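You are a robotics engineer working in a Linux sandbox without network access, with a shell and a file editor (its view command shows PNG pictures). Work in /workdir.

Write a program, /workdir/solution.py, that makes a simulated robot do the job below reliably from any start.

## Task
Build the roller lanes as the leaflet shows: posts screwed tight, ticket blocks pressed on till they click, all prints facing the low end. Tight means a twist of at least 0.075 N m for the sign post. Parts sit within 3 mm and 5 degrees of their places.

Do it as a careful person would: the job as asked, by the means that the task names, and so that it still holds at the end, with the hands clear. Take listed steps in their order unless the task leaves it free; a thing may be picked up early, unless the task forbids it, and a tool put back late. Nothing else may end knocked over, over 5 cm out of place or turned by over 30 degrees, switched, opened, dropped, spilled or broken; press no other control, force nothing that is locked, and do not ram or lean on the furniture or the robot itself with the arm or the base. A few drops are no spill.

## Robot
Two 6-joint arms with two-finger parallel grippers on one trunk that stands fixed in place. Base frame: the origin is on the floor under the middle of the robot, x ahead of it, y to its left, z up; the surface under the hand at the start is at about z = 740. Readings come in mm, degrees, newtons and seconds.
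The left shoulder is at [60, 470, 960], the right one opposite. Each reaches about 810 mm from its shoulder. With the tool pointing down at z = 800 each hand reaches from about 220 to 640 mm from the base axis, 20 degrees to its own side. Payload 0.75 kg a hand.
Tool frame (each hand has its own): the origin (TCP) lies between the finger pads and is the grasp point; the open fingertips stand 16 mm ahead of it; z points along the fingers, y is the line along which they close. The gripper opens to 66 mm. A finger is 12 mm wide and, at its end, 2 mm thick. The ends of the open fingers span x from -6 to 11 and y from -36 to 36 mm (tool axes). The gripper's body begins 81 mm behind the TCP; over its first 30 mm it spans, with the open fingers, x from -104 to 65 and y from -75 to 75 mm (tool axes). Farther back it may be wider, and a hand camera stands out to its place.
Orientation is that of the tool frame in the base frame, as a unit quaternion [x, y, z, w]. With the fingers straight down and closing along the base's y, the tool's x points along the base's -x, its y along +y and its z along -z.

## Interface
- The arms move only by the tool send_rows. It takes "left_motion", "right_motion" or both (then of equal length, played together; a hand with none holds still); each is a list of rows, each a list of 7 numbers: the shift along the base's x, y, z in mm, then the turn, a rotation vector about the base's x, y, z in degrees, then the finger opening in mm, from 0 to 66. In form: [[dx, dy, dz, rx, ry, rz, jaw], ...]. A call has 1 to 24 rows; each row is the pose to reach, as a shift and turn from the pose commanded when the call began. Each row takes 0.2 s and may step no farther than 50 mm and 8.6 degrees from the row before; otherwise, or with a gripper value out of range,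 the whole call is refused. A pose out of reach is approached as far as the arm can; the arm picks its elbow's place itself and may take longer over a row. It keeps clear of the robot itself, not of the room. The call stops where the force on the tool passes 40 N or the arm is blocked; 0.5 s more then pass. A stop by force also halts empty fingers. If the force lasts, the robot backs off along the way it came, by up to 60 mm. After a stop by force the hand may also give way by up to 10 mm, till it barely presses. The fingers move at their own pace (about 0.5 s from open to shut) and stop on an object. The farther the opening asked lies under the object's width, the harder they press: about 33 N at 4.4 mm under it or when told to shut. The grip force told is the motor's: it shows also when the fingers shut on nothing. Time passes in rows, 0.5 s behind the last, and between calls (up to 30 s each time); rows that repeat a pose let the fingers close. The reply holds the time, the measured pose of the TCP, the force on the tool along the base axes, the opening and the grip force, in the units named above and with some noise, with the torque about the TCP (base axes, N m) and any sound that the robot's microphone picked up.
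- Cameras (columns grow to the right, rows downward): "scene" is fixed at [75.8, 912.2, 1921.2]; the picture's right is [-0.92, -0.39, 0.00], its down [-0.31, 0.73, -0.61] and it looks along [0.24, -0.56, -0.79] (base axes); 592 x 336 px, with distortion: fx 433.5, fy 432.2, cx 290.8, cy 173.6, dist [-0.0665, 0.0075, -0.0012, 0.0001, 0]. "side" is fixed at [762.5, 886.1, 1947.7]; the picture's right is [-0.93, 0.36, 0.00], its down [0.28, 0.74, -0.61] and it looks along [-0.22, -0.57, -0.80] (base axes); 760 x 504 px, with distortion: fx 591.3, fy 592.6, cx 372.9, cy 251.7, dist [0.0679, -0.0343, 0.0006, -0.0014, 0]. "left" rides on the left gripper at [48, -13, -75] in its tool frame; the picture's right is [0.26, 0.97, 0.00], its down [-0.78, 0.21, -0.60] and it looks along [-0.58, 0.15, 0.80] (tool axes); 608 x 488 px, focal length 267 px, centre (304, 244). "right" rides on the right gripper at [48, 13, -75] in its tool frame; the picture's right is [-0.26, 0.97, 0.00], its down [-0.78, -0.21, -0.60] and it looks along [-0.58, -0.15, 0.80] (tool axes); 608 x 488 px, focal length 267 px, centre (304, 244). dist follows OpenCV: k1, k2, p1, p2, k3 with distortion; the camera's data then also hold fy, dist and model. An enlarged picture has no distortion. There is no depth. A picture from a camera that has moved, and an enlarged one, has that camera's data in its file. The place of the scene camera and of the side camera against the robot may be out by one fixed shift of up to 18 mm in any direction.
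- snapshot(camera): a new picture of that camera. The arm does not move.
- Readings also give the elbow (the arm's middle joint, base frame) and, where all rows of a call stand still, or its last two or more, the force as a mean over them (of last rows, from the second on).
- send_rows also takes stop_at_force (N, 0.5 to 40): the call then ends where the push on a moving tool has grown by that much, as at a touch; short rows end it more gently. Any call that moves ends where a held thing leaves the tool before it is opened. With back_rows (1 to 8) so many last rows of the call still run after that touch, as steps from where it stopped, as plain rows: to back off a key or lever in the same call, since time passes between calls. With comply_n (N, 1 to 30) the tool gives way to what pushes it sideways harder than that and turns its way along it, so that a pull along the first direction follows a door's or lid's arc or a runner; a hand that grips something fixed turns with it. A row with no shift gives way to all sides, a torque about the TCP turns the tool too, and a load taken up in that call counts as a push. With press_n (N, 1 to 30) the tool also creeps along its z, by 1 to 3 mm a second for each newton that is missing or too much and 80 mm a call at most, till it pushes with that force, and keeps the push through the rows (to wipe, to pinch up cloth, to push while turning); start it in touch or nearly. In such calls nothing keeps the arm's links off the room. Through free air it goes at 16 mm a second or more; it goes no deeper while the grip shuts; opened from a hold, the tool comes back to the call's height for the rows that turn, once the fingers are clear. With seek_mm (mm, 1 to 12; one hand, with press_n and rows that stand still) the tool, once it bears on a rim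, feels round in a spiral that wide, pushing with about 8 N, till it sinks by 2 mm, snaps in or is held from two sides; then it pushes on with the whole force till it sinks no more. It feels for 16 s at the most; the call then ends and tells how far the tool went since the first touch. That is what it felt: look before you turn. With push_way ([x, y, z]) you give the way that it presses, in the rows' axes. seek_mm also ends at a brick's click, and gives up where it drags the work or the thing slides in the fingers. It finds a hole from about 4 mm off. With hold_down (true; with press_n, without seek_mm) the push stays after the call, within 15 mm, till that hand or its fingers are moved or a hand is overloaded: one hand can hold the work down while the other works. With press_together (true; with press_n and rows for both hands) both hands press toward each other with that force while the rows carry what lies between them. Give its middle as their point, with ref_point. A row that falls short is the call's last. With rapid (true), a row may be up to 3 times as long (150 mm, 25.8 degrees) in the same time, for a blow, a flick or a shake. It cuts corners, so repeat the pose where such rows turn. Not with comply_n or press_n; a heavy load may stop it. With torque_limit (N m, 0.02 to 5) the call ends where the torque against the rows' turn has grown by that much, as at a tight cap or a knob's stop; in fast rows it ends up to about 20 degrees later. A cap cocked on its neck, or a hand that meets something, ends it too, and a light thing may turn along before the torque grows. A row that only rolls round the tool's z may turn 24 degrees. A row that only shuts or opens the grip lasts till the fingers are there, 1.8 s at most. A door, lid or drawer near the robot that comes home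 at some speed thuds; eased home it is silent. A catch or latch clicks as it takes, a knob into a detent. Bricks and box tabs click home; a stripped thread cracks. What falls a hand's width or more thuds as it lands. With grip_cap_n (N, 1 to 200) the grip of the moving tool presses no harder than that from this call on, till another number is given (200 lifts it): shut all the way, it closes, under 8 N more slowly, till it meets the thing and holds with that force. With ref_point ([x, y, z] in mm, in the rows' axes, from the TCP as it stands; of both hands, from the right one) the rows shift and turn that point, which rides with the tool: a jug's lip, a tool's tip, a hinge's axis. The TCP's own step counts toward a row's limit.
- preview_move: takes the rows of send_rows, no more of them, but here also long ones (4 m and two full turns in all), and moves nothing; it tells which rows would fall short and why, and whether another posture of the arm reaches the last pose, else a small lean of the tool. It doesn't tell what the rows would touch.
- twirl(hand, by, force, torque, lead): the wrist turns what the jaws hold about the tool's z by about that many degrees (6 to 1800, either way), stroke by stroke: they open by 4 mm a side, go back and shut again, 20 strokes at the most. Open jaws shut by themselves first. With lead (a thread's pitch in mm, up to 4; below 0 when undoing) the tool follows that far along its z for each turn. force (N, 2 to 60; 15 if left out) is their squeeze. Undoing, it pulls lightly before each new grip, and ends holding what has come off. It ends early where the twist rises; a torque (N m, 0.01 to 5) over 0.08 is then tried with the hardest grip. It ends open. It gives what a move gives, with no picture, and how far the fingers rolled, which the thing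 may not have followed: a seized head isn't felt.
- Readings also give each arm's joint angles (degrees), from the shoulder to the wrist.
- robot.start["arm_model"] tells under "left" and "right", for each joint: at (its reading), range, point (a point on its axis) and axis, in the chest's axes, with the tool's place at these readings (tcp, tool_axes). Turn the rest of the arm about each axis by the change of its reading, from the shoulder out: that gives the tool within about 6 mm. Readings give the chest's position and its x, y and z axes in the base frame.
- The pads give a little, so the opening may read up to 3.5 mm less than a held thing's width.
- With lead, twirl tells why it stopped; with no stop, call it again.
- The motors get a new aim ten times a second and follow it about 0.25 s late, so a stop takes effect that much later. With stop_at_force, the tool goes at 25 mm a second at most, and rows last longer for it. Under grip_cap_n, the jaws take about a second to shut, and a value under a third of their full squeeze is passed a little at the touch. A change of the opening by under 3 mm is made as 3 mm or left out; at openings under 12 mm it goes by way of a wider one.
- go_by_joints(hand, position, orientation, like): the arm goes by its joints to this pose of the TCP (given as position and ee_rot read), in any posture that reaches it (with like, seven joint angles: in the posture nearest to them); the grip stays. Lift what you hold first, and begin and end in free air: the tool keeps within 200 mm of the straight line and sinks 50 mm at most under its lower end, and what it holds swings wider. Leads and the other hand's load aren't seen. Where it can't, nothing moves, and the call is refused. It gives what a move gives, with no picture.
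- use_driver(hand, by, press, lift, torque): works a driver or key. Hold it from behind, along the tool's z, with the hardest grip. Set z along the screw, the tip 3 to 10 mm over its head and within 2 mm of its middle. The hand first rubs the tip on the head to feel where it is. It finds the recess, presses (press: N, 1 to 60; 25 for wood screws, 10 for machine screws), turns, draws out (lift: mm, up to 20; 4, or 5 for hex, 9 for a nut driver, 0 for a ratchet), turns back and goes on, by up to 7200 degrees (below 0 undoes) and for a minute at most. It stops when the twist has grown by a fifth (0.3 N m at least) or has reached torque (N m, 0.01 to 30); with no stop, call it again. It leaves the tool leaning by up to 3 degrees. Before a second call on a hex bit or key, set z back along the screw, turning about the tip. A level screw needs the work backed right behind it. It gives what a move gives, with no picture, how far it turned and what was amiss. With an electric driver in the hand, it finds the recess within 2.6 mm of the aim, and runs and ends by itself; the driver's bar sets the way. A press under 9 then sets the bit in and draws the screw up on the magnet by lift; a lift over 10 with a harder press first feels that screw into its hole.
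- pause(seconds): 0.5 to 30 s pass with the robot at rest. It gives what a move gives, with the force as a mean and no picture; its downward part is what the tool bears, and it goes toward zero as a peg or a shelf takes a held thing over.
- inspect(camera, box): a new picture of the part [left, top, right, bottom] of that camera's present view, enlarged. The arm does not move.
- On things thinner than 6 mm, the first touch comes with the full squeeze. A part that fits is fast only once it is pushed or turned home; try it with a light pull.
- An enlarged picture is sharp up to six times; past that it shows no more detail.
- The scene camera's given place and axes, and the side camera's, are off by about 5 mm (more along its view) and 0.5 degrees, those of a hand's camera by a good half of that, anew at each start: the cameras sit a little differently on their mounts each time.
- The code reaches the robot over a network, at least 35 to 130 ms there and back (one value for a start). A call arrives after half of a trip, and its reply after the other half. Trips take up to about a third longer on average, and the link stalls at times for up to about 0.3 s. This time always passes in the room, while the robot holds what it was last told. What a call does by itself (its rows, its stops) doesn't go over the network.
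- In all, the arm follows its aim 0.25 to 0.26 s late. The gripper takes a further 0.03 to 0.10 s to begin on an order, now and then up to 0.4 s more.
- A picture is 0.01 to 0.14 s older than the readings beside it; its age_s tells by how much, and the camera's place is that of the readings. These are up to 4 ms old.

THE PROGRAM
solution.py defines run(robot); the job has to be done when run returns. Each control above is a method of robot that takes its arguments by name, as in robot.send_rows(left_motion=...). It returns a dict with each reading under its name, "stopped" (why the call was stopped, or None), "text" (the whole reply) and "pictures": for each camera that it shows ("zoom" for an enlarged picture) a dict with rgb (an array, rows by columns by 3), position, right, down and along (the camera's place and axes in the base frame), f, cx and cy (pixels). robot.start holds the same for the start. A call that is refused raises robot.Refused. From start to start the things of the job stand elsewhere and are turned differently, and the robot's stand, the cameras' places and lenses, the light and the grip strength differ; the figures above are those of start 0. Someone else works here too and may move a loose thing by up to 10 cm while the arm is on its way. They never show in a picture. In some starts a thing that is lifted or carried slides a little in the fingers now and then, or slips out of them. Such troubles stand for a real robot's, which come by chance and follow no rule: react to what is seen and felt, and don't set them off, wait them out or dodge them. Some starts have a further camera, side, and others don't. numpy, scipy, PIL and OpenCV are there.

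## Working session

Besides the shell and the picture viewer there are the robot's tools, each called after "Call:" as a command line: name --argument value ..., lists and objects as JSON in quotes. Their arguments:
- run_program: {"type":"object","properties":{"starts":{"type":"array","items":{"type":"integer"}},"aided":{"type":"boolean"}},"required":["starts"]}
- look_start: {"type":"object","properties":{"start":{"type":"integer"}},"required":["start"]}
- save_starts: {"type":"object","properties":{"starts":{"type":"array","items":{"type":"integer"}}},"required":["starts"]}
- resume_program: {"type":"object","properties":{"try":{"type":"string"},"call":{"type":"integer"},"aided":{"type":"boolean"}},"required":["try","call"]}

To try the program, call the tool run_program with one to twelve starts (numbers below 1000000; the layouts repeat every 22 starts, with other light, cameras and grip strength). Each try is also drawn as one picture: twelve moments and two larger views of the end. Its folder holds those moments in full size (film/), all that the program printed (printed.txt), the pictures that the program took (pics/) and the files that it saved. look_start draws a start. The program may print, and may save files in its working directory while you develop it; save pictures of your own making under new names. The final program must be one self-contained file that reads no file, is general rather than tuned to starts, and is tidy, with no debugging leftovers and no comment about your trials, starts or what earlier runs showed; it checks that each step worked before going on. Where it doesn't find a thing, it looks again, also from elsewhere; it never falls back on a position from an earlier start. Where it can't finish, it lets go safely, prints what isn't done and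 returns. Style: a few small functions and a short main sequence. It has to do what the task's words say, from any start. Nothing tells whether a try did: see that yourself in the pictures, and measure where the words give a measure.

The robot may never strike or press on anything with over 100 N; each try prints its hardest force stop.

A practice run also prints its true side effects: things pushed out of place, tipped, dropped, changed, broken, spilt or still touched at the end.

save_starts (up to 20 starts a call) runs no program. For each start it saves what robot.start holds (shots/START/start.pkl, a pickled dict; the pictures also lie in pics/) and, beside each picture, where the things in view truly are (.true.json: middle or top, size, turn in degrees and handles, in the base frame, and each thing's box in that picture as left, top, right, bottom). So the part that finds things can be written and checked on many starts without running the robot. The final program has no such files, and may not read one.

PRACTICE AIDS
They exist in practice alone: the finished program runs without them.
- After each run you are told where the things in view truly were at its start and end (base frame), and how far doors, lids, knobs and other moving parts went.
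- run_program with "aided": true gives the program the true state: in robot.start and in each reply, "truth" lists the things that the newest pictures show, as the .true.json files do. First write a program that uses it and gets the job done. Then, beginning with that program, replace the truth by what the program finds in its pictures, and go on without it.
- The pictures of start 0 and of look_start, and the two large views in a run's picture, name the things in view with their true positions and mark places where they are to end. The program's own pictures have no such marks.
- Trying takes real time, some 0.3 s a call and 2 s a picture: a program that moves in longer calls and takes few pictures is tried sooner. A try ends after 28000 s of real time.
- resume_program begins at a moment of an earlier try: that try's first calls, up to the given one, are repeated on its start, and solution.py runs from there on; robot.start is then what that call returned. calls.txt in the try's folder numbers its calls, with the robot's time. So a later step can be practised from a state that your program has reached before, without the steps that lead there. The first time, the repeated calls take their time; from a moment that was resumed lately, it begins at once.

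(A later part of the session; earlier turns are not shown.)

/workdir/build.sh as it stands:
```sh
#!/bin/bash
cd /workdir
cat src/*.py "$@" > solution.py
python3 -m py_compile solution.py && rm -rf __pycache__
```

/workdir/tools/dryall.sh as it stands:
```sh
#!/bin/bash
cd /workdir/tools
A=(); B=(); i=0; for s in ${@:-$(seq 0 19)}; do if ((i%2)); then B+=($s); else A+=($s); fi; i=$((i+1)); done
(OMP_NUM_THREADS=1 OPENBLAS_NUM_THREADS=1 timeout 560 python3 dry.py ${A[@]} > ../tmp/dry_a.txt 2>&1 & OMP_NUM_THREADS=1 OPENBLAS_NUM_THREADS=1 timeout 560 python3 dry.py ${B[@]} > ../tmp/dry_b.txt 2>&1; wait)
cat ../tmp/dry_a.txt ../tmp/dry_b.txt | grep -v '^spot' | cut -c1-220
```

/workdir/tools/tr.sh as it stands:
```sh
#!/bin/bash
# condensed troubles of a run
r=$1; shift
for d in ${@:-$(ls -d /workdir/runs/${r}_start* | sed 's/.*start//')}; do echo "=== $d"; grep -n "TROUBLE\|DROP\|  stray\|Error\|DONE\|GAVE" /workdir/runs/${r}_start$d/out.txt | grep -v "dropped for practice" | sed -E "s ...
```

```bash
cd /workdir && cat src/l_fasten.py; (tools/dryall.sh > tmp/dryall.txt 2>&1 &)
```

```text
# ---------------------------------------------------------------- fastening

def hover(bench, arm, tool, by):
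    """Goes over a pose near the deck and gives how the deck is shifted as seen from there."""
    deck = bench.one("deck")
    before = deck.place
    bench.park(bench.other(arm))
    arm.grip(66)
    bench.go(arm, raised(arm, backed(tool, 15), by))
    return sight_fixture(bench, snap(arm), deck) @ inverse(before)


def tiptoe(point, heading, lean, toward):
    """A tool pose that has the lowest corner of the shut finger tips at a point, and that corner."""
    tool, tips = pointing(point, heading, lean, toward), corners((-4, 10), (-2, 2), [17])
    tip = np.average(tips, 0, np.exp(-2 * tips @ tool[2, :3]))
    return tool @ pose(-tip), tip


def press_home(bench, block):
    """Presses a ticket block down with the finger tips, harder and harder, till it clicks."""
    relief = bench.relief()
    pokes = [tiptoe(carry(block.place, 32 * Z), *way)
             for way in itertools.product(range(0, 360, 30), range(0, 61, 10), range(0, 360, 20))]
    costs = np.array([strain(arm, np.array([tool for tool, _ in pokes]), 20) for arm in bench.arms])
    for side, n in cheapest(costs):
        arm, (tool, tip) = bench.arms[side], pokes[n]
        if relief.admits(shifted(tool, 3 * UP), 0):
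            break
    else:
        raise Trouble("no hand can press on the %s" % block.kind.name)
    tool, arm.snapped = hover(bench, arm, tool, 40) @ tool, False
    arm.grip(0)
    lower(arm, tool, tip, 7)
    with suppress(Trouble):
        for force in range(9, 34, 3):
            if not arm.snapped:
                arm.press(-force * UP, tip)
                state(arm, "  press %d %s" % (force, arm.miss(tool, tip)))
    block.fast = arm.snapped
    arm.relax()
    withdraw(arm)


def strokes(arm, post, relief):
    """The runs of tool poses in which an arm can turn a post clockwise, with their costs."""
    for tilt in range(-50, 51, 10):
        tools = post.place @ spins(-Z, 8) @ pose((0, 0, 72), (180, 0, 0)) @ pose(by=tilt * Y) @ pose((-2.5, 0, -6))
        rolls, costs = arm.joints(tools)[:, 5], strain(arm, tools)
        good = [cost < 3 and relief.admits(tool, 30) for cost, tool in zip(costs, tools)] & (abs(rolls - np.roll(rolls, 1)) < 30)
        for first in range(len(tools)):
            run = (first + np.arange(np.cumprod(np.roll(good, -first))[:22].sum())) % len(tools)
            if len(run) > 4:
                yield costs[run].mean() + 20 / len(run), arm, tools[run]


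def screw(bench, post):
    """Turns a post down its stud, stroke by stroke, till the twist says that it is tight."""
    relief = bench.relief(post)
    options = [stroke for arm in bench.arms for stroke in strokes(arm, post, relief)]
    if not options:
        raise Trouble("no hand can turn the post")
    _, arm, stroke = min(options, key=lambda option: option[0])
    say("stroke", arm.side, len(stroke), angle(stroke[0, :3, 2], -UP))
    count, twists, lead = len(stroke), [], np.zeros(6)
    stroke = hover(bench, arm, stroke[count // 2], 55) @ stroke
    path, strokes_per_turn = arm.joints(stroke), 45 / (count - 1)
    arm.grip(34)
    arm.line(stroke[count // 2], pace=10)
    arm.follow(path[count // 2:])
    back, forth = np.reshape(arm.aims([*path[::-1], *path] * 2)[2 * count:], (2, count, 6))
    push = [arm.effort(q, -2 * UP, (0, 0, 0)) for q in path]
    for _ in range(round(9 * strokes_per_turn)):
        arm.send(back + lead)
        lead += 0.6 * (path[0] - arm.offsets - arm.read)
        start = arm.miss(stroke[0])
        if length(arm.miss(stroke[0]) * [1, 1, 0.4]) > 2:
            say("  empty", start)
            arm.send(forth + lead)
            continue
        arm.grip(0)
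        arm.send(forth + lead + push)
        if not 11 < arm.width < 17 or length(arm.miss(stroke[-1])) > 9:
            raise Trouble("the fingers are not true on the post")
        twists.append(arm.reply[arm.side + "_torque"][2])
        state(arm, "  stroke %d %s %s" % (8 * len(twists) * (count - 1), start, arm.miss(stroke[-1])))
        arm.grip(34)
        turns = len(twists) / strokes_per_turn
        if turns > 7 or turns > 3.6 and np.median(twists[-3:]) > np.median(twists[:round(2 * strokes_per_turn)]) + 0.07:
            post.fast = True
            break
    withdraw(arm)
    check_seat(bench, arm, post)


FASTENINGS = {"post": screw, "yellow block": press_home, "orange block": press_home}


# ---------------------------------------------------------------- moving the deck

DECK_GYRATION = 110


def working_poses(bench):
    """For each open seat the tool poses, in the deck's frame, that can fill it when its turn comes, and their costs."""
    deck = bench.one("deck")
    built = [deck]
    for kind, seat, there in bench.seats(deck):
        if not there:
            relief = Relief(built, TABLE)
            ks = [k for k, tool in enumerate(deck.place @ seat @ kind.grips)
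                  if tool[2, 2] < -0.4 and relief.admits(tool, kind.opening(k, 7)) and kind.fits(k)]
            yield seat @ kind.grips[ks], kind.costs[ks], kind.entry + 15
        built.append(Thing(kind, seat, deck))


def sweep(start, end):
    return filled(cells(np.vstack([carry(where, DECK.solids[0]) for where in (start, end)])))


def best_spot(bench):
    """The pose near its own in which the deck's hardest seat is easiest to fill and far parts have room."""
    deck = bench.one("deck")
    here, poses = deck.place, list(working_poses(bench))
    blocked = grown(np.uint8((heights(bench.all("mat") + bench.all("holder"), bench.ground) > TABLE) | (bench.table == 0)), 5)
    blocked, askance = blocked * (1 - sweep(here, here)), (yaw_of(here) + 45) % 90 - 45

    far = [thing for thing in bench.loose() if min(length((thing.middle - arm.shoulder)[:2]) for arm in bench.arms) > 660]

    def hardest(where):
        gaps = [DECK.distance(carry(inverse(where) @ thing.place, thing.shape.cloud)).min() for thing in far]
        seats = [min((strain(arm, shifted(where, 6 * X) @ tools, lift) + costs).min() for arm in bench.arms)
                 for tools, costs, lift in poses]
        return max([*seats, 6 - min(gaps, default=60) / 10])

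    best = hardest(here) - 2, here
    for step in sorted(itertools.product(range(-130, -20, 6), range(-96, 97, 12), (0, -askance)), key=length):
        there, toll = shifted(here @ flat(0, 0, 0, step[2]), (*step[:2], 0)), length(step) / 80
        if toll + 1 < best[0] and not (blocked * sweep(here, there)).any():
            best = min(best, (hardest(there) + toll, there), key=lambda spot: spot[0])
    say("spot", hardest(here), best[0], step_of(here), step_of(best[1]))
    return best[1]


def take_hold(bench, peg, part, by):
    """Pinches a peg of the deck or the part on it, if possible with the jaws closing along the pull; gives the arm."""
    deck = bench.one("deck")
    relief = Relief([thing for thing in bench.lying() if thing is not (part or deck)], bench.ground)
    if part:
        ks = [k for k in np.flatnonzero(part.kind.costs == 0) if part.kind.fits(k)]
        tools, width = part.place @ part.kind.grips[ks], part.kind.widths[0]
    else:
        tools, width = np.array([tiptoe(carry(deck.place, peg) + turn(toward * UP) @ (-2, 0, 2), toward + flip, lean, toward)[0]
                                 for toward in range(0, 360, 15) for flip in (0, 180) for lean in (15, 25, 35, 45)]), 8
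    costs = [strain(arm, tools, 40) + strain(arm, pose(by) @ tools) + 2 * abs(tools[:, 1, 1]) for arm in bench.arms]
    for side, n in cheapest(np.array(costs), 2 * DEAR):
        if all(relief.admits(tool, width + 16) for tool in (tools[n], backed(tools[n], 50))):
            arm = bench.arms[side]
            close_on(arm, hover(bench, arm, backed(tools[n], 35), 20) @ tools[n], width + 16, width, "deck")
            return arm
    raise Trouble("no hand can take hold of the deck")


def dragged(deck, peg, by):
    """Where the deck comes to lie when a peg is drawn along the table: it trails like a cart."""
    for _ in range(4):
        lever = deck[:3, :3] @ peg
        swing = np.degrees(np.cross(lever, by / 4) / (DECK_GYRATION ** 2 + lever @ lever))
        deck = shifted(about(carry(deck, peg), swing) @ deck, by / 4)
    return deck


def astray(deck, goal):
    return length(carry(deck - goal, DECK.solids[0])).mean()


def pull_deck(bench, goal):
    """Draws the deck a hand's width toward a pose, by the near peg that suits this best."""
    deck, pull = bench.one("deck"), np.zeros(3)
    stage = between(deck.place, goal, 1 / np.ceil(astray(deck.place, goal) / 45))
    pegs = [(seat[:3, 3], part) for kind, seat, part in bench.seats(deck)
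            if kind.name in FASTENINGS and (not part or part.fast)]
    pegs = sorted(pegs, key=lambda peg: carry(deck.place, peg[0])[0])[:2]
    (peg, part), by = min(itertools.product(pegs, lattice((48, 48, 0), (25, 25, 1))),
                          key=lambda way: astray(dragged(deck.place, way[0][0], way[1]), stage))
    arm = take_hold(bench, peg, part, by)
    start = arm.tool
    for share in (0.25, 0.5, 0.75, 1, 1, 1, 1, 1):
        tool = shifted(start, share * by)
        if length(arm.miss(tool)[:2]) > 3:
            arm.line(tool, 5, pull)
            pull += 0.4 * arm.miss(tool) * [1, 1, 0]
            state(arm, "  pull %s %s" % (arm.miss(tool), pull))
    arm.relax()
    deck.local = dragged(deck.place, peg, -arm.miss(start) * [1, 1, 0])
    arm.grip(arm.width + 17)
    arm.line(backed(arm.tool, 50), pace=10)
    arm.grip(66)
    arm.line(raised(arm, arm.tool, 70))
    sight_fixture(bench, snap(arm), deck)
    say("  pulled", peg, by, step_of(deck.place), astray(deck.place, goal))


def hemmed_in(bench, thing):
    """Whether a loose part would be hard to take once the unit stands."""
    deck = bench.one("deck")
    unit_parts = [Thing(kind, seat, deck) for kind, seat, _ in bench.seats(deck) if kind.name != "header"]
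    relief = Relief(unit_parts + [other for other in bench.things if not other.kind.entry], bench.ground)
    takes = [Takes(arm, thing, relief, True) for arm in bench.arms]
    return not any(take.grip(n, k) for take in takes for n, k in cheapest(take.costs, 2.5))


def make_room(bench, needed):
    """Clears away stray parts that aren't needed next, and brings the deck and the loose parts within easy reach."""
    for thing in bench.loose():
        if thing.stray and thing.kind is not needed:
            move_aside(bench, thing)
    if any(thing.stray for thing in bench.things):
        return
    deck, goal = bench.one("deck"), best_spot(bench)
    way = grown(sweep(deck.place, goal) * (1 - grown(sweep(deck.place, deck.place), 4)), 24)
    for thing in bench.loose():
        if (way * (heights([thing]) > TABLE)).any():
            move_aside(bench, thing, avoid=way)
    for _ in range(5):
        if astray(deck.place, goal) > 14:
            pull_deck(bench, goal)
    for thing in sorted(bench.loose(), key=lambda thing: thing.middle[0]):
        if hemmed_in(bench, thing):
            move_aside(bench, thing)
```

```bash
cd /workdir && sleep 420; cat tmp/dryall.txt | head -80; cat tools/dry.py | head -60
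```

```text
0 OK 611 3685 103 5  r0.4 r0.4 h9.5n p5.5 p4.5 r5.7 r2.8 r0.8 r1.3 r0.8 r0.6 r2.0 r0.8 r0.6 r0.4 r1.8 y3.8 o4.0 s1.3 s0.6 h5.4 17s
2 OK 493 2757 91 2  p1.8 p0.8 r2.5 r0.4 r0.3 r1.4 r4.3 r0.7 r2.2 r0.7 r1.5 r0.6 r4.1n y3.5 o4.9 s0.4 s0.4 h1.7 16s
4 OK 520 3145 90 6  p2.5 p5.6 r0.5 r3.2 r4.9 r1.2 r1.1 r1.0 r0.6 r0.5 r0.6 r1.6 r1.6 y4.6 o3.6 s0.5 s1.3 h11.1 13s
6 OK 501 2974 91 4  h7.3n p1.8 p4.0 r0.4 r0.8 r4.7 r4.5 r1.2 r2.3 r0.8 r2.0 r0.7 r1.9 r2.3 y3.6 o3.8 s0.4 s0.6 h6.1 13s
8 OK 530 3054 92 5  p0.9 p1.7 r0.3 r0.4 r1.5 r4.7 r1.2 r2.5 r1.1 r1.6 r0.8 r1.7 r0.7 y3.6 o4.0 s0.3 s0.5 h8.9 16s
10 OK 634 3598 110 5  r1.4 r0.5 y3.6n p3.2 p5.6 r0.7 r4.3 r4.8 r1.2 r1.1 r0.9 r0.5 r0.7 r0.5 r0.5 r0.4 y4.8 o3.7 s0.6 s1.9 h6.7n 19s
12 OK 670 3830 114 4  y1.9n r0.4 o3.7n r5.4n h6.7n p4.6 p5.6 r0.7 r3.3 r5.6 r1.3 r1.2 r0.9 r0.6 r0.9 r0.4 r0.6 r1.4 y0.5 o3.6 s0.6 s1.9 h6.7n 20s
14 OK 488 2928 89 3  h4.1n p4.1 p1.6 r4.7 r1.4 r0.5 r1.3 r4.1n r0.8 r2.3 r0.9 r1.5 r1.7 r1.8 y4.0 o4.1 s0.9 s0.5 h4.0 12s
16 OK 633 3674 110 3  o1.2n r0.4 r4.5n p1.9 p4.6 r0.4 r0.9 r4.6 r1.6 r1.1 r1.2 r0.6 r0.8 r0.5 r0.8 r3.6n y5.5 o3.5 s0.4 s0.7 h6.4 18s
18 OK 565 3334 99 5  r0.4 p0.3 p0.5 r0.4 r0.7 r5.9 r1.3 r0.6 r0.9 r0.6 r0.8 r0.7 r2.1 r2.4 y7.2 o8.9 s1.4 s7.0 h2.6 15s
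1 OK 549 3370 91 5  y3.0 p0.3 p0.3 r0.4 r0.3 r0.4 r0.9 r3.9 r3.5n r2.7 r4.6 r2.0 r4.4 r2.1 y5.8 o6.0n s0.5 s0.7 h1.8 20s
3 OK 564 3266 101 2  h1.9 p2.7 p1.1 r3.9 r0.6 r0.4 r1.3 r4.5 r0.8 r2.6 r0.7 r2.1 r1.3 r2.4 y3.8 o3.8 s0.6 s0.5 h3.0 17s
5 OK 568 3389 95 4  r0.4 p0.5 p0.3 r5.3 r0.9 r0.5 r0.8 r0.7 r0.6 r1.2 r0.4 r1.3 r1.9 r2.2 y7.4 o8.9 s3.8 s1.1 h0.5 16s
7 OK 504 2939 87 2  r5.4n p0.9 p1.8 r0.4 r0.5 r1.9 r1.0 r1.3 r2.6 r0.8 r2.5 r1.1 r1.9 r0.6 y5.8 o4.0 s0.5 s0.6 h2.1 10s
9 OK 591 3537 98 4  r0.5 y4.7n h8.9n p1.9 p5.6 r0.4 r1.7 r4.9 r1.2 r1.1 r0.7 r0.4 r0.6 r0.4 r1.7 r1.5 y3.9 o3.7 s0.4 s1.0 h5.0 15s
11 OK 642 4024 107 6  r0.4 p5.5 p5.5 r5.4 r2.9 r1.1 r1.2 r0.7 r0.6 r1.4 r1.0 r0.5 r0.6 r2.1 y3.8 o5.0 s2.4 s0.7 h5.5 17s
13 OK 466 2665 82 3  p1.6 p0.5 r2.4 r0.5 r0.4 r1.3 r4.8 r0.9 r3.5 r0.7 r1.7 r1.7 r3.6 y3.7 o3.6 s0.5 s0.5 h3.0 14s
15 OK 533 3108 94 5  p0.7 p1.6 r0.4 r0.5 r1.1 r2.4 r2.1 r4.7 r1.4 r4.6 r0.9 r4.6 r2.5n y4.7n o4.9 s0.4 s0.5 h1.9 21s
17 OK 565 3449 100 6  o5.2 h4.5n p5.6 p4.2 r5.2 r5.4 r1.1 r1.0 r1.2 r0.5 r0.6 r0.6 r0.5 r1.4 r3.8 y8.8 o3.7 s3.3 s0.9 h5.6 17s
19 OK 613 3726 99 7  o5.0 r4.3 y9.1 p1.1 p2.2 r0.4 r0.4 r0.9 r2.6 r5.1 r4.7 r4.8 r4.7 r4.5n r4.5 r3.7 y4.7 o3.6 s0.3 s0.4 h5.8n 26s
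"""dry run of build() on the offline stock of a layout, with a perfect mock arm and mock sight"""
import sys,traceback
from lay import *
import lay, off
G=off.__dict__
VERB='-v' in sys.argv
def say(*a):
    if VERB or str(a[0]).startswith(('spot',)): print(*a)
    if a[0] in('hand over',): N['over']+=1
    if a[0]=='plan': N['plans']=N.get('plans','')+' '+a[1][0]+a[3]+('n' if a[5].any() else '')
G['say']=say
N={}
WIDTH=[0]
def world(s):
    B=Bench(FakeRobot(s)); W=pickle.load(open(f'/workdir/tmp/stock_{s}.pkl','rb')); B.table,B.ground=W['table'],W['ground']
    for n,p,f in W['things']:
        B.things.append(Thing(KINDS[n],p,f and B.one(f))); B.things[-1].examined=True
    for t in B.all('header'):
        h=[x for x in truths(s) if x['name']=='header sign'][0]
        if abs((yaw_of(t.place)-h['yaw']+180)%360-180)>90: t.local=t.local@about((0,-12,0),180*Z)
    return B
class Mock:
    Refused=KeyError
    def __init__(s,start): s.start=start
    def send_rows(s,**k):
        N['calls']+=1; N['rows']+=max(map(len,k.values()))
        return {'stopped':None,'text':'','left_torque':[0,0,0],'right_torque':[0,0,0]}
    def snapshot(s,camera): N['pics']+=1; return {'pictures':s.start['pictures']}
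    def inspect(s,camera,box): N['pics']+=1; return {'pictures':{'zoom':s.start['pictures'][camera]}}
def heed(a,reply):
    a.reply=reply
    for _ in range(3): a.read=a.aim-a.sag(a.read)-a.band*a.slack
    if a.jaw>0: a.width=a.jaw; a.was=False
    elif not getattr(a,'was',False): a.width=WIDTH[0]; a.was=True
    sp=a.spare(a.tool)
    if sp<-3: print('   beyond range %.0f'%sp,a.side,[f.name for f in traceback.extract_stack()[-7:-2]],a.read.round(),a.stretch(a.tool).round())
Arm.heed=heed
def press(a,*k): a.snapped=True
Arm.press=press
Arm.effort=lambda a,*k:np.zeros(6)
_close=close_on
def close_on(arm,tool,opening,width,name,*a): WIDTH[0]=width-1; _close(arm,tool,opening,width,name,*a); WIDTH[0]=13.6
G['close_on']=close_on
class F:
    def __init__(s,views,shape,guess,*a,**k): s.place=guess; s.share=.9; s.count=300; s.doubt=np.zeros(6)
G['Fit']=F; G['best_fit']=F
_View=View
def snap(arm,part=None):
    N['pics']+=1; m=list(arm.mounts); v=_View(arm,arm.robot.start['pictures'][arm.side]); arm.mounts=m; return v
G['snap']=snap
def checkpoint(B,tag=''):
    if VERB: print('==',tag,N)
G['checkpoint']=checkpoint
def prepare(s):
    B=world(s); R=Mock(B.robot.start); B.robot=R; N.update(calls=0,rows=0,pics=0,over=0,plans=''); WIDTH[0]=13.6
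    for a in B.arms: a.robot=R; _View(a,R.start['pictures'][a.side]); a.swing(a.home)
    return B
if __name__=='__main__':
  for s in [int(x) for x in sys.argv[1:] if x[0]!='-']:
    B=prepare(s); t=time.time()
```

```bash
cd /workdir && ./build.sh dev/common.py && grep -c "dropped for practice" solution.py
```

```text
0
```

Call:
run_program --starts '[44,45,46,49,50,52,54,56]' --aided true

```text
start 44: the program ran to its end; ended at 1852 s after 1117 calls; force stops 0; side effects: none; picture: runs/036_start44/film.png
truly, at the start (base frame, mm): lane deck middle [496.0, 57.0, 756.0], turned 3.0 degrees; side rail middle [378.0, -150.0, 778.0], turned -82.0 degrees; side rail middle [385.0, -200.0, 778.0], turned -82.0 degrees; side rail middle [391.0, -249.0, 778.0], turned -82.0 degrees; roller middle [449.0, 362.0, 758.0], turned 100.0 degrees; roller middle [371.0, 379.0, 757.0], turned -94.0 degrees; roller middle [292.0, 271.0, 754.0], turned -159.0 degrees; roller middle [558.0, 278.0, 751.0], turned -99.0 degrees; roller middle [315.0, 132.0, 751.0], turned 27.0 degrees; roller middle [303.0, 34.0, 751.0], turned -51.0 degrees; roller middle [485.0, 506.0, 751.0], turned 159.0 degrees; roller middle [498.0, 278.0, 757.0], turned -90.0 degrees; front stop middle [318.0, -345.0, 774.0], turned -82.0 degrees; front stop middle [368.0, -338.0, 774.0], turned -82.0 degrees; header sign middle [720.0, -166.0, 765.0], turned 127.0 degrees; sign post middle [439.0, -303.0, 815.0], turned -82.0 degrees
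truly, at the end (base frame, mm): lane deck middle [480.0, 74.0, 756.0], turned 6.0 degrees; side rail middle [385.0, 64.0, 783.0], turned 6.0 degrees; side rail middle [480.0, 74.0, 783.0], turned 6.0 degrees; side rail middle [576.0, 85.0, 783.0], turned 6.0 degrees; roller middle [536.0, 19.0, 780.0], turned 6.0 degrees; roller middle [438.0, 9.0, 780.0], turned -174.0 degrees; roller middle [429.0, 105.0, 790.0], turned 6.0 degrees; roller middle [529.0, 67.0, 785.0], turned 6.0 degrees; roller middle [524.0, 115.0, 790.0], turned -174.0 degrees; roller middle [423.0, 152.0, 795.0], turned -174.0 degrees; roller middle [434.0, 57.0, 785.0], turned 6.0 degrees; roller middle [520.0, 163.0, 795.0], turned 6.0 degrees; front stop middle [444.0, -25.0, 797.0], turned 6.0 degrees; front stop middle [540.0, -14.0, 797.0], turned 6.0 degrees; header sign middle [468.0, 197.0, 886.0], turned 6.0 degrees; sign post middle [419.0, 194.0, 821.0], turned 3.0 degrees
DONE 1

start 45: the program ran to its end; ended at 1869 s after 1119 calls; force stops 0; side effects: none; picture: runs/036_start45/film.png
truly, at the start (base frame, mm): lane deck middle [420.0, -153.0, 756.0], turned 91.0 degrees; side rail middle [501.0, -361.0, 778.0], turned -110.0 degrees; side rail middle [484.0, -408.0, 778.0], turned -110.0 degrees; side rail middle [467.0, -455.0, 778.0], turned -110.0 degrees; roller middle [273.0, 90.0, 751.0], turned -88.0 degrees; roller middle [587.0, 121.0, 751.0], turned -64.0 degrees; roller middle [516.0, 252.0, 757.0], turned 95.0 degrees; roller middle [378.0, -6.0, 751.0], turned -2.0 degrees; roller middle [324.0, 295.0, 754.0], turned 82.0 degrees; roller middle [388.0, 148.0, 757.0], turned -54.0 degrees; roller middle [388.0, 299.0, 754.0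], turned 76.0 degrees; roller middle [498.0, 78.0, 757.0], turned -90.0 degrees; front stop middle [358.0, -506.0, 774.0], turned -110.0 degrees; front stop middle [405.0, -523.0, 774.0], turned -110.0 degrees; header sign middle [655.0, -512.0, 765.0], turned -92.0 degrees; sign post middle [484.0, -525.0, 815.0], turned -110.0 degrees
truly, at the end (base frame, mm): lane deck middle [420.0, -153.0, 756.0], turned 91.0 degrees; side rail middle [417.0, -57.0, 783.0], turned 92.0 degrees; side rail middle [419.0, -153.0, 783.0], turned 92.0 degrees; side rail middle [422.0, -249.0, 783.0], turned 91.0 degrees; roller middle [480.0, -200.0, 780.0], turned -89.0 degrees; roller middle [382.0, -107.0, 790.0], turned -88.0 degrees; roller middle [337.0, -202.0, 795.0], turned 91.0 degrees; roller middle [478.0, -102.0, 780.0], turned 92.0 degrees; roller middle [335.0, -109.0, 795.0], turned -89.0 degrees; roller middle [433.0, -201.0, 785.0], turned -89.0 degrees; roller middle [430.0, -105.0, 785.0], turned 91.0 degrees; roller middle [384.0, -203.0, 790.0], turned 91.0 degrees; front stop middle [513.0, -101.0, 797.0], turned 92.0 degrees; front stop middle [515.0, -200.0, 797.0], turned 91.0 degrees; header sign middle [296.0, -156.0, 886.0], turned 91.0 degrees; sign post middle [293.0, -108.0, 821.0], turned -87.0 degrees
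DONE 0

start 46: the program ran to its end; ended at 1845 s after 1136 calls; force stops 0; side effects: none; picture: runs/036_start46/film.png
truly, at the start (base frame, mm): lane deck middle [530.0, -9.0, 756.0], turned -89.0 degrees; side rail middle [502.0, -182.0, 778.0], turned -89.0 degrees; side rail middle [503.0, -232.0, 778.0], turned -89.0 degrees; side rail middle [504.0, -282.0, 778.0], turned -89.0 degrees; roller middle [392.0, 352.0, 757.0], turned -90.0 degrees; roller middle [528.0, 459.0, 751.0], turned 5.0 degrees; roller middle [496.0, 352.0, 757.0], turned -90.0 degrees; roller middle [590.0, 293.0, 755.0], turned -177.0 degrees; roller middle [330.0, 387.0, 751.0], turned 74.0 degrees; roller middle [441.0, 178.0, 757.0], turned -97.0 degrees; roller middle [533.0, 188.0, 758.0], turned -55.0 degrees; roller middle [672.0, 181.0, 751.0], turned 62.0 degrees; front stop middle [421.0, -369.0, 774.0], turned -89.0 degrees; front stop middle [471.0, -367.0, 774.0], turned -89.0 degrees; header sign middle [405.0, -501.0, 765.0], turned -23.0 degrees; sign post middle [545.0, -341.0, 815.0], turned -89.0 degrees
truly, at the end (base frame, mm): lane deck middle [426.0, -40.0, 756.0], turned -93.0 degrees; side rail middle [421.0, -136.0, 784.0], turned -92.0 degrees; side rail middle [425.0, -40.0, 784.0], turned -93.0 degrees; side rail middle [429.0, 57.0, 784.0], turned -93.0 degrees; roller middle [415.0, 8.0, 785.0], turned 87.0 degrees; roller middle [463.0, 8.0, 790.0], turned 87.0 degrees; roller middle [411.0, -88.0, 785.0], turned -93.0 degrees; roller middle [458.0, -90.0, 790.0], turned 88.0 degrees; roller middle [507.0, -92.0, 795.0], turned 88.0 degrees; roller middle [368.0, 10.0, 780.0], turned -93.0 degrees; roller middle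 [511.0, 5.0, 795.0], turned -93.0 degrees; roller middle [363.0, -85.0, 780.0], turned 88.0 degrees; front stop middle [329.0, -81.0, 797.0], turned -92.0 degrees; front stop middle [334.0, 16.0, 795.0], turned -93.0 degrees; header sign middle [550.0, -46.0, 886.0], turned -92.0 degrees; sign post middle [549.0, -93.0, 821.0], turned -113.0 degrees
DONE 0

start 49: the program ran to its end; ended at 1155 s after 641 calls; force stops 0; side effects: none; picture: runs/036_start49/film.png
truly, at the start (base frame, mm): lane deck middle [503.0, 1.0, 756.0], turned 89.0 degrees; side rail middle [578.0, -180.0, 778.0], turned -106.0 degrees; side rail middle [564.0, -228.0, 778.0], turned -106.0 degrees; side rail middle [550.0, -276.0, 778.0], turned -106.0 degrees; roller middle [316.0, 353.0, 751.0], turned -113.0 degrees; roller middle [372.0, 495.0, 751.0], turned 23.0 degrees; roller middle [561.0, 459.0, 751.0], turned -51.0 degrees; roller middle [539.0, 335.0, 757.0], turned -90.0 degrees; roller middle [382.0, 211.0, 757.0], turned -90.0 degrees; roller middle [318.0, -95.0, 751.0], turned 111.0 degrees; roller middle [486.0, 211.0, 757.0], turned -90.0 degrees; roller middle [538.0, 211.0, 757.0], turned -90.0 degrees; front stop middle [444.0, -334.0, 774.0], turned -106.0 degrees; front stop middle [492.0, -348.0, 774.0], turned -106.0 degrees; header sign middle [538.0, -495.0, 765.0], turned -173.0 degrees; sign post middle [571.0, -345.0, 815.0], turned -106.0 degrees
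truly, at the end (base frame, mm): lane deck middle [419.0, 14.0, 756.0], turned 90.0 degrees; side rail middle [420.0, 110.0, 784.0], turned 90.0 degrees; side rail middle [565.0, -224.0, 779.0], turned -106.0 degrees; side rail middle [555.0, -257.0, 779.0], turned -105.0 degrees; roller middle [316.0, 353.0, 751.0], turned -113.0 degrees; roller middle [372.0, 495.0, 751.0], turned 23.0 degrees; roller middle [561.0, 459.0, 751.0], turned -51.0 degrees; roller middle [539.0, 335.0, 757.0], turned -90.0 degrees; roller middle [382.0, 211.0, 757.0], turned -90.0 degrees; roller middle [444.0, -606.0, 751.0], turned 156.0 degrees; roller middle [486.0, 211.0, 757.0], turned -90.0 degrees; roller middle [538.0, 211.0, 757.0], turned -90.0 degrees; front stop middle [445.0, -334.0, 774.0], turned -106.0 degrees; front stop middle [493.0, -348.0, 774.0], turned -106.0 degrees; header sign middle [604.0, -565.0, 765.0], turned -82.0 degrees; sign post middle [292.0, -33.0, 821.0], turned -47.0 degrees
Not done: set rail, set rail, set roller, set roller, set roller, set roller, set roller, set roller, set roller, set roller, set yellow block, set orange block, set stop, set stop, set header
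GAVE UP

start 50: the program ran to its end; ended at 1556 s after 939 calls; force stops 0; side effects: none; picture: runs/036_start50/film.png
truly, at the start (base frame, mm): lane deck middle [460.0, -11.0, 756.0], turned -85.0 degrees; side rail middle [473.0, -235.0, 778.0], turned -83.0 degrees; side rail middle [479.0, -285.0, 778.0], turned -83.0 degrees; side rail middle [486.0, -335.0, 778.0], turned -83.0 degrees; roller middle [324.0, 462.0, 751.0], turned 58.0 degrees; roller middle [444.0, 352.0, 757.0], turned -90.0 degrees; roller middle [496.0, 352.0, 757.0], turned -90.0 degrees; roller middle [630.0, 189.0, 751.0], turned 101.0 degrees; roller middle [331.0, 202.0, 751.0], turned 34.0 degrees; roller middle [319.0, 315.0, 751.0], turned 132.0 degrees; roller middle [496.0, 228.0, 757.0], turned -90.0 degrees; roller middle [620.0, 288.0, 751.0], turned -143.0 degrees; front stop middle [412.0, -430.0, 774.0], turned -83.0 degrees; front stop middle [462.0, -423.0, 774.0], turned -83.0 degrees; header sign middle [707.0, -177.0, 765.0], turned 123.0 degrees; sign post middle [533.0, -389.0, 815.0], turned -83.0 degrees
truly, at the end (base frame, mm): lane deck middle [461.0, -11.0, 756.0], turned -84.0 degrees; side rail middle [451.0, 85.0, 783.0], turned -85.0 degrees; side rail middle [460.0, -11.0, 783.0], turned -85.0 degrees; side rail middle [470.0, -107.0, 783.0], turned -84.0 degrees; roller middle [492.0, 40.0, 790.0], turned 96.0 degrees; roller middle [405.0, -66.0, 780.0], turned 96.0 degrees; roller middle [501.0, -57.0, 790.0], turned -85.0 degrees; roller middle [396.0, 30.0, 780.0], turned 96.0 degrees; roller middle [444.0, 34.0, 785.0], turned 96.0 degrees; roller middle [540.0, 43.0, 795.0], turned -84.0 degrees; roller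 middle [549.0, -52.0, 795.0], turned -85.0 degrees; roller middle [453.0, -62.0, 785.0], turned 96.0 degrees; front stop middle [362.0, 29.0, 797.0], turned -84.0 degrees; front stop middle [372.0, -70.0, 797.0], turned -85.0 degrees; header sign middle [584.0, 0.0, 886.0], turned -84.0 degrees; sign post middle [582.0, 49.0, 821.0], turned -115.0 degrees
DONE 1

start 52: the program ran to its end; ended at 2304 s after 1313 calls; force stops 0; side effects: none; picture: runs/036_start52/film.png
truly, at the start (base frame, mm): lane deck middle [490.0, -27.0, 756.0], turned -88.0 degrees; side rail middle [449.0, -223.0, 778.0], turned -84.0 degrees; side rail middle [454.0, -273.0, 778.0], turned -84.0 degrees; side rail middle [459.0, -322.0, 778.0], turned -84.0 degrees; roller middle [314.0, 381.0, 751.0], turned -80.0 degrees; roller middle [481.0, 335.0, 757.0], turned -94.0 degrees; roller middle [533.0, 332.0, 757.0], turned -94.0 degrees; roller middle [585.0, 329.0, 757.0], turned -94.0 degrees; roller middle [519.0, 477.0, 751.0], turned 18.0 degrees; roller middle [420.0, 161.0, 757.0], turned -86.0 degrees; roller middle [525.0, 208.0, 757.0], turned -94.0 degrees; roller middle [577.0, 205.0, 757.0], turned -94.0 degrees; front stop middle [382.0, -415.0, 774.0], turned -84.0 degrees; front stop middle [432.0, -410.0, 774.0], turned -84.0 degrees; header sign middle [710.0, -265.0, 765.0], turned -22.0 degrees; sign post middle [504.0, -378.0, 815.0], turned -84.0 degrees
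truly, at the end (base frame, mm): lane deck middle [409.0, -63.0, 756.0], turned -87.0 degrees; side rail middle [409.0, -63.0, 783.0], turned -87.0 degrees; side rail middle [414.0, -159.0, 783.0], turned -87.0 degrees; side rail middle [403.0, 32.0, 783.0], turned -87.0 degrees; roller middle [352.0, -114.0, 780.0], turned 93.0 degrees; roller middle [447.0, -109.0, 790.0], turned -87.0 degrees; roller middle [400.0, -113.0, 785.0], turned -87.0 degrees; roller middle [443.0, -14.0, 790.0], turned -87.0 degrees; roller middle [490.0, -12.0, 795.0], turned -87.0 degrees; roller middle [395.0, -17.0, 785.0], turned -87.0 degrees; roller middle [496.0, -107.0, 795.0], turned -87.0 degrees; roller middle [346.0, -20.0, 780.0], turned -87.0 degrees; front stop middle [313.0, -21.0, 797.0], turned -87.0 degrees; front stop middle [318.0, -116.0, 797.0], turned -87.0 degrees; header sign middle [532.0, -55.0, 886.0], turned -87.0 degrees; sign post middle [532.0, -8.0, 821.0], turned -118.0 degrees
DONE 3

start 54: the program ran to its end; ended at 2183 s after 1318 calls; force stops 0; side effects: none; picture: runs/036_start54/film.png
truly, at the start (base frame, mm): lane deck middle [531.0, 40.0, 756.0], turned -86.0 degrees; side rail middle [440.0, -175.0, 778.0], turned -85.0 degrees; side rail middle [444.0, -224.0, 778.0], turned -85.0 degrees; side rail middle [448.0, -274.0, 778.0], turned -85.0 degrees; roller middle [324.0, 463.0, 751.0], turned 62.0 degrees; roller middle [411.0, 196.0, 751.0], turned -1.0 degrees; roller middle [496.0, 402.0, 757.0], turned -90.0 degrees; roller middle [400.0, 481.0, 755.0], turned -103.0 degrees; roller middle [581.0, 532.0, 751.0], turned -20.0 degrees; roller middle [323.0, 19.0, 751.0], turned -80.0 degrees;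 roller middle [625.0, 370.0, 751.0], turned 175.0 degrees; roller middle [548.0, 278.0, 757.0], turned -90.0 degrees; front stop middle [370.0, -366.0, 774.0], turned -85.0 degrees; front stop middle [420.0, -362.0, 774.0], turned -85.0 degrees; header sign middle [655.0, -404.0, 765.0], turned 90.0 degrees; sign post middle [493.0, -331.0, 815.0], turned -85.0 degrees
truly, at the end (base frame, mm): lane deck middle [494.0, 20.0, 756.0], turned -90.0 degrees; side rail middle [493.0, 116.0, 783.0], turned -90.0 degrees; side rail middle [494.0, 20.0, 783.0], turned -90.0 degrees; side rail middle [494.0, -76.0, 783.0], turned -89.0 degrees; roller middle [434.0, -29.0, 780.0], turned 90.0 degrees; roller middle [434.0, 67.0, 780.0], turned 91.0 degrees; roller middle [578.0, -26.0, 795.0], turned -90.0 degrees; roller middle [529.0, 70.0, 790.0], turned -89.0 degrees; roller middle [577.0, 70.0, 795.0], turned -89.0 degrees; roller middle [481.0, 68.0, 785.0], turned 90.0 degrees; roller middle [482.0, -28.0, 785.0], turned 90.0 degrees; roller middle [530.0, -26.0, 790.0], turned -90.0 degrees; front stop middle [400.0, 68.0, 797.0], turned 91.0 degrees; front stop middle [400.0, -31.0, 797.0], turned 90.0 degrees; header sign middle [618.0, 20.0, 886.0], turned -89.0 degrees; sign post middle [619.0, 69.0, 821.0], turned 167.0 degrees
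DONE 2

start 56: the program ran to its end; ended at 2069 s after 1226 calls; force stops 0; side effects: lanes ticket on the floor; picture: runs/036_start56/film.png
truly, at the start (base frame, mm): lane deck middle [579.0, 37.0, 756.0], turned -81.0 degrees; side rail middle [539.0, -160.0, 778.0], turned -93.0 degrees; side rail middle [536.0, -210.0, 778.0], turned -93.0 degrees; side rail middle [534.0, -260.0, 778.0], turned -93.0 degrees; roller middle [519.0, 287.0, 757.0], turned -99.0 degrees; roller middle [501.0, 470.0, 756.0], turned -103.0 degrees; roller middle [546.0, 402.0, 757.0], turned -90.0 degrees; roller middle [648.0, 512.0, 751.0], turned -36.0 degrees; roller middle [372.0, 363.0, 751.0], turned 134.0 degrees; roller middle [445.0, 222.0, 757.0], turned 21.0 degrees; roller middle [733.0, 235.0, 751.0], turned -93.0 degrees; roller middle [598.0, 278.0, 757.0], turned -90.0 degrees; front stop middle [444.0, -341.0, 774.0], turned -93.0 degrees; front stop middle [494.0, -343.0, 774.0], turned -93.0 degrees; header sign middle [759.0, -295.0, 765.0], turned 88.0 degrees; sign post middle [570.0, -322.0, 815.0], turned -93.0 degrees
truly, at the end (base frame, mm): lane deck middle [411.0, 70.0, 756.0], turned -60.0 degrees; side rail middle [364.0, 153.0, 783.0], turned -60.0 degrees; side rail middle [412.0, 70.0, 783.0], turned -60.0 degrees; side rail middle [459.0, -13.0, 784.0], turned -60.0 degrees; roller middle [507.0, 71.0, 795.0], turned -60.0 degrees; roller middle [378.0, 106.0, 785.0], turned -60.0 degrees; roller middle [461.0, 153.0, 795.0], turned 120.0 degrees; roller middle [466.0, 47.0, 790.0], turned -60.0 degrees; roller middle [425.0, 23.0, 785.0], turned -60.0 degrees; roller middle [384.0, -2.0, 780.0], turned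 120.0 degrees; roller middle [336.0, 83.0, 780.0], turned -60.0 degrees; roller middle [419.0, 130.0, 790.0], turned -60.0 degrees; front stop middle [444.0, -340.0, 774.0], turned -93.0 degrees; front stop middle [494.0, -343.0, 774.0], turned -93.0 degrees; header sign middle [537.0, -536.0, 765.0], turned -2.0 degrees; sign post middle [496.0, 174.0, 821.0], turned 59.0 degrees
Not done: set orange block, set stop, set stop, set header
GAVE UP
```

```bash
cd /workdir && ls runs | tail -12 && W=330 tools/tr.sh 036
```

```text
033_start32
033_start35
033_start36
033_start38
036_start44
036_start45
036_start46
036_start49
036_start50
036_start52
036_start54
036_start56
=== 44
77:TROUBLE the left arm was stopped: stopped in row 1 (left hand): the held thing left the tool [build make_room pull_deck relax send heed ]
652:DONE troubles 1
=== 45
669:DONE troubles 0
=== 46
643:DONE troubles 0
=== 49
193:TROUBLE the right arm was stopped: stopped in row 4 (right hand): the held thing left the tool [build install pick line follow send heed ]
207:  stray rail 0.87 [ 551.64 -280.75  784.72] [0.27 0.85 0.16 0.38 0.87]
222:TROUBLE the right arm was stopped: stopped in row 5 (right hand): the held thing left the tool [build install insert go travel swing follow send heed ]
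236:  stray rail 0.75 [ 5587 -257.7   781.54] [0.28 0.34 0.15 0.42 0.75 0.43]
269:TROUBLE the rail is out of reach [build install ]
273:GAVE UP
=== 50
519:TROUBLE the print of the header can't be made out [build install examine ]
575:DONE troubles 1
=== 52
14:  stray yellow block 0.36 [356.29  24.55 774.67] [0.36]
154:TROUBLE the right arm was stopped: stopped in row 4 (right hand): the held thing left the tool [build install pick line follow send heed ]
168:  stray yellow block 0.72 [275.43 -119 779.42] [0.72]
172:  stray rail 0.77 [ 466.27 -319.    7861] [0.77 0.29 0.2  0.34 0.77 0.58]
182:TROUBLE the fingers missed the yellow block [build make_room move_aside pick close_on ]
699:TROUBLE the print of the header can't be made out [build install examine ]
754:DONE troubles 3
=== 54
60:TROUBLE the left arm was stopped: stopped in row 6 (left hand): the held thing left the tool [build make_room pull_deck line follow send heed ]
447:TROUBLE the deck is not where it was [build install insert sight_fixture ]
691:DONE troubles 2
=== 56
90:TROUBLE the orange block can't be made out in the hand [build make_room move_aside pick sight_held ]
514:TROUBLE the deck is not where it was [build install insert sight_fixture ]
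567:TROUBLE the orange block has slipped out [build install ready hand_over sight_held ]
578:  stray orange block 0.50 [319.47 -37.62 777.69] [0.5]
600:TROUBLE a orange block is missing [build install ]
611:  stray orange block 0.62 [322.29 -40.39 774.42] [0.62]
618:TROUBLE a orange block is missing [build install ]
622:GAVE UP
```

```bash
cd /workdir && sed -n 150,273p runs/036_start49/out.txt | cut -c1-260
```

```text
    [s026]
  seat post 0.86 55 [-0.02 -0.05  0.04 -0.04  0.03  0.03] [0.38 0.61 1.39 0.42 0.26 1.95]
    [s027]
  AUDIT deck [1.35 4.92 0.   0.   0.   0.81] [('sign post', [-47.0, 127.0, 60.0], 223.0, 0)]
== call 399 clock 714.3 real 658 post
plan rail [ 579.93 -184.62  783.75] 5.4 right [0 0] [   0.    -82.67   45.08 -110.4  -110.4   -29.58]
  fixture holder 1 0.89 502 [-0.89  1.09  0.45 -0.12  0.01 -0.14] [0.06 0.08 0.16 0.09 0.09 0.04]
    [s028]
  at grip [-0.8   0.6  -0.61]
  shut F [-3.9 -1.2  3.3] M [-0.33, 0.17, -0.2] w 15.2 33.0  
  lifted F [-0.1  0.1 -6. ] M [0.19, -0.04, 0.15] w 15.2 32.4  
hand over inf 1.7970743124845323 [ 350.    -15.    985.   -115.14  -96.62  -30.46] [   0.     16.67   30.08  110.4  -110.4    29.58]
  held rail 0.86 168 [0.86 0.36 0.08 0.2  0.01 0.17] [0.25 0.14 0.3  0.19 0.33 0.2 ]
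    [s029]
  part rail 0.90 281 [-0.7  -0.88 -1.45 -0.37 -0.2  -0.29] [0.07 0.05 0.14 0.17 0.17 0.07]
    [s030]
  at grip [-0.63 -0.3  -1.78]
  at grip again [1.61 1.58 3.05]
  shut F [-6.2  5.8  0.4] M [-0.28, -0.23, 0.19] w 15.2 33.0  
  has it F [-6.2  5.8  0.4] M [-0.28, -0.23, 0.19] w 15.2 33.0  
insert left 2.8
  held rail 0.82 463 [-0.06 -0.18  0.84  0.08  0.1  -0.43] [0.02 0.02 0.03 0.06 0.06 0.06]
    [s031]
  fixture deck 2 0.89 210 [-1.17 -0.07  0.97  0.18  0.03 -0.06] [0.08 0.24 0.22 0.14 0.09 0.07]
    [s032]
  over [ 0.18 -0.31  0.3 ] [ 0.02  0.08 -0.17]
    stage 8.3 [ 0.21 -0.27  0.6 ] [0.9 1.  3.1]
    stage 2.7 [-0.11 -0.01 -0.41] [ 1.8 -1.6  1.6]
    stage -3.0 [ 0.19 -0.23 -3.17] [-3.2  6.3  8.9]
  lowered [-0.39 -0.08 -0.27] F [-0.9 -0.2 18.2] M [0.14, 0.08, 0.22] w 15.2 32.9  
  fixture deck 1 0.93 484 [-0.38 -0.61  0.58  0.24 -0.1  -0.1 ] [0.05 0.07 0.11 0.07 0.05 0.03]
    [s033]
  seat rail 0.92 300 [-0.23 -0.08  0.25 -0.15  0.55  0.05] [0.08 0.09 0.16 0.19 0.17 0.05]
    [s034]
  AUDIT deck [2.88 5.61 0.   0.   0.   0.98] [('side rail', [96.0, -1.0, 23.0], 0.0, 0)]
== call 451 clock 804.0 real 731 rail
plan rail [ 552.1  -279.74  783.75] 1.2 right [0 0] [   0.     15.33   31.49  122.05 -122.05   10.68]
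  fixture holder 1 0.84 524 [ 0.91 -0.68  0.74 -0.04 -0.08  0.1 ] [0.04 0.09 0.2  0.09 0.06 0.03]
    [s035]
  at grip [-1.21 -0.21  0.09]
  shut F [9.  2.  7.3] M [-0.05, 0.31, -0.05] w 15.2 33.4  
  lifted F [ 4.5  0.2 -5.5] M [-0.01, -0.26, 0.01] w 15.2 32.4  
    <464> stopped in row 4 (right hand): the held thing left the tool; the commanded pose is now the measured one
TROUBLE the right arm was stopped: stopped in row 4 (right hand): the held thing left the tool; the commanded pose is now the measured one [('build', 2020), ('install', 1727), ('pick', 1532), ('line', 389), ('follow', 380), ('send', 360), ('heed', 355)]
    [s036]
    [s037]
  CENSUS 16 ['side rail 551,-276,778 (deck -284,-131,17) yaw -106 tilt 0 off 46']
  locate deck [1.04]
  locate mat [1.17]
  locate holder [1.1]
  locate yellow block [1.27]
  locate orange block [1.23]
  locate header [1.]
  locate roller [1.07 1.1  1.06 1.02 1.04 1.05 1.02 0.99]
  locate rail []
  hunt rail 3.81 [ 568.65 -292.84  780.08]
  hunt rail 0.00 [ 613.47 -249.84  896.44]
  stray rail 0.87 [ 551.64 -280.75  784.72] [0.27 0.85 0.16 0.38 0.87]
    [s038]
  CENSUS 16 []
== call 517 clock 937.1 real 853 stock
spot 3.127392150300585 1.1273921503005848 [424.4   11.46 761.     0.     0.    89.09] [424.4   11.46 761.     0.     0.    89.09]
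  CENSUS 16 []
== call 519 clock 940.4 real 857 deck
plan rail [ 551.46 -280.81  783.75] 1.2 right [0 0] [  0.    10.41  32.36 122.05 122.05 -10.68]
  fixture holder 1 0.88 643 [-0.65 -0.28  0.12 -0.49 -0.1   0.22] [0.04 0.1  0.11 0.07 0.04 0.03]
    [s039]
  at grip [0.24 0.5  0.29]
  shut F [ 1.2 -0.2  3.6] M [-0.01, 0.14, -0.03] w 15.2 33.0  
  lifted F [-0.3 -0.3 -6.1] M [0.12, -0.24, -0.02] w 15.2 32.9  
insert right 0.8
    <530> stopped in row 5 (right hand): the held thing left the tool; the commanded pose is now the measured one
TROUBLE the right arm was stopped: stopped in row 5 (right hand): the held thing left the tool; the commanded pose is now the measured one [('build', 2020), ('install', 1729), ('insert', 1584), ('go', 1257), ('travel', 1188), ('swing', 400), ('follow', 380), (
    [s040]
    [s041]
  CENSUS 16 ['side rail 555,-257,779 (deck -266,-134,18) yaw -105 tilt 46 off 27']
  locate deck [1.03]
  locate mat [1.13]
  locate holder [0.91]
  locate yellow block [1.28]
  locate orange block [1.22]
  locate header [1.02]
  locate roller [1.05 1.   1.07 1.07 1.05 1.01 1.03 0.98]
  locate rail []
  hunt rail 5.84 [ 558.33 -270.83  787.69]
  hunt rail 0.93 [ 573.35 -252.8   812.49]
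  stray rail 0.75 [ 558.07 -257.7   781.54] [0.28 0.34 0.15 0.42 0.75 0.43]
    [s042]
  CENSUS 16 []
== call 583 clock 1073.6 real 982 stock
  CENSUS 16 []
== call 585 clock 1074.8 real 983 deck
plan header [ 536.65 -500.17  765.82] 0.5 right [0 0] [  -2.5  -12.    38.  -180.     0.     0. ]
  part header 0.89 225 [-1.36 -0.41  0.31  1.15  0.11 -0.14] [0.46 0.1  0.69 0.13 0.52 0.08]
    [s043]
  at grip [1.9  0.52 0.79]
  at grip again [2.78 0.2  2.79]
  shut F [-9.9 -0.2  1.6] M [0.12, -0.3, 0.02] w 3.1 32.8  
  lifted F [ 1.3 -0.5 -5.2] M [-0.02, -0.24, 0.02] w 3.1 33.3  
insert right 0.3
  held header 0.95 93 [ 1.55  0.73  9.98  0.52 -0.43  0.19] [0.59 0.18 0.83 0.09 1.25 0.27]
    [s044]
  over [-0.16  0.57 -0.03] [0.05 0.09 0.18]
    stage 2.5 [ 0.09  0.14 -2.08] [-2.3 -1.   3.5]
    stage -3.0 [-1.69  0.57 -6.68] [ 2.5 -0.7  9.6]
  lowered [-1.69  0.57 -3.68] F [ 2.5 -0.7  9.6] M [0.19, 0.44, 0.0] w 3.1 33.0  
plan header [ 601.69 -570.57  765.3 ] 0.6 right [0 0] [  -2.5  -12.    38.  -180.     0.     0. ]
  part header 0.82 206 [-2.91  0.33 -1.47  1.49 -0.01  0.06] [0.56 0.09 0.63 0.12 0.53 0.09]
    [s045]
  at grip [0.51 0.12 0.68]
  shut F [-6.5  0.6  3.4] M [-0.15, -0.2, 0.07] w 3.1 33.3  
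  lifted F [ 5.7 -0.9 -5.5] M [-0.02, -0.09, 0.0] w 3.1 32.8  
insert right 0.3
  held header 0.86 80 [-0.34  0.65 -4.61  0.42  1.1   0.38] [0.58 0.2  0.76 0.08 1.06 0.28]
    [s046]
  over [-0.38 -0.08 -1.05] [0.04 0.06 0.08]
    stage 2.5 [-0.17 -0.6  -1.48] [-9.   2.   4.5]
    stage -3.0 [-0.41 -0.82 -5.77] [-12.2   1.5   7.8]
  lowered [-0.41 -0.82 -2.77] F [-12.2   1.5   7.8] M [-0.08, 0.07, 0.0] w 3.1 33.4  
TROUBLE the rail is out of reach [('build', 2020), ('install', 1726)]
    [s047]
    [s048]
  CENSUS 16 []
GAVE UP
```

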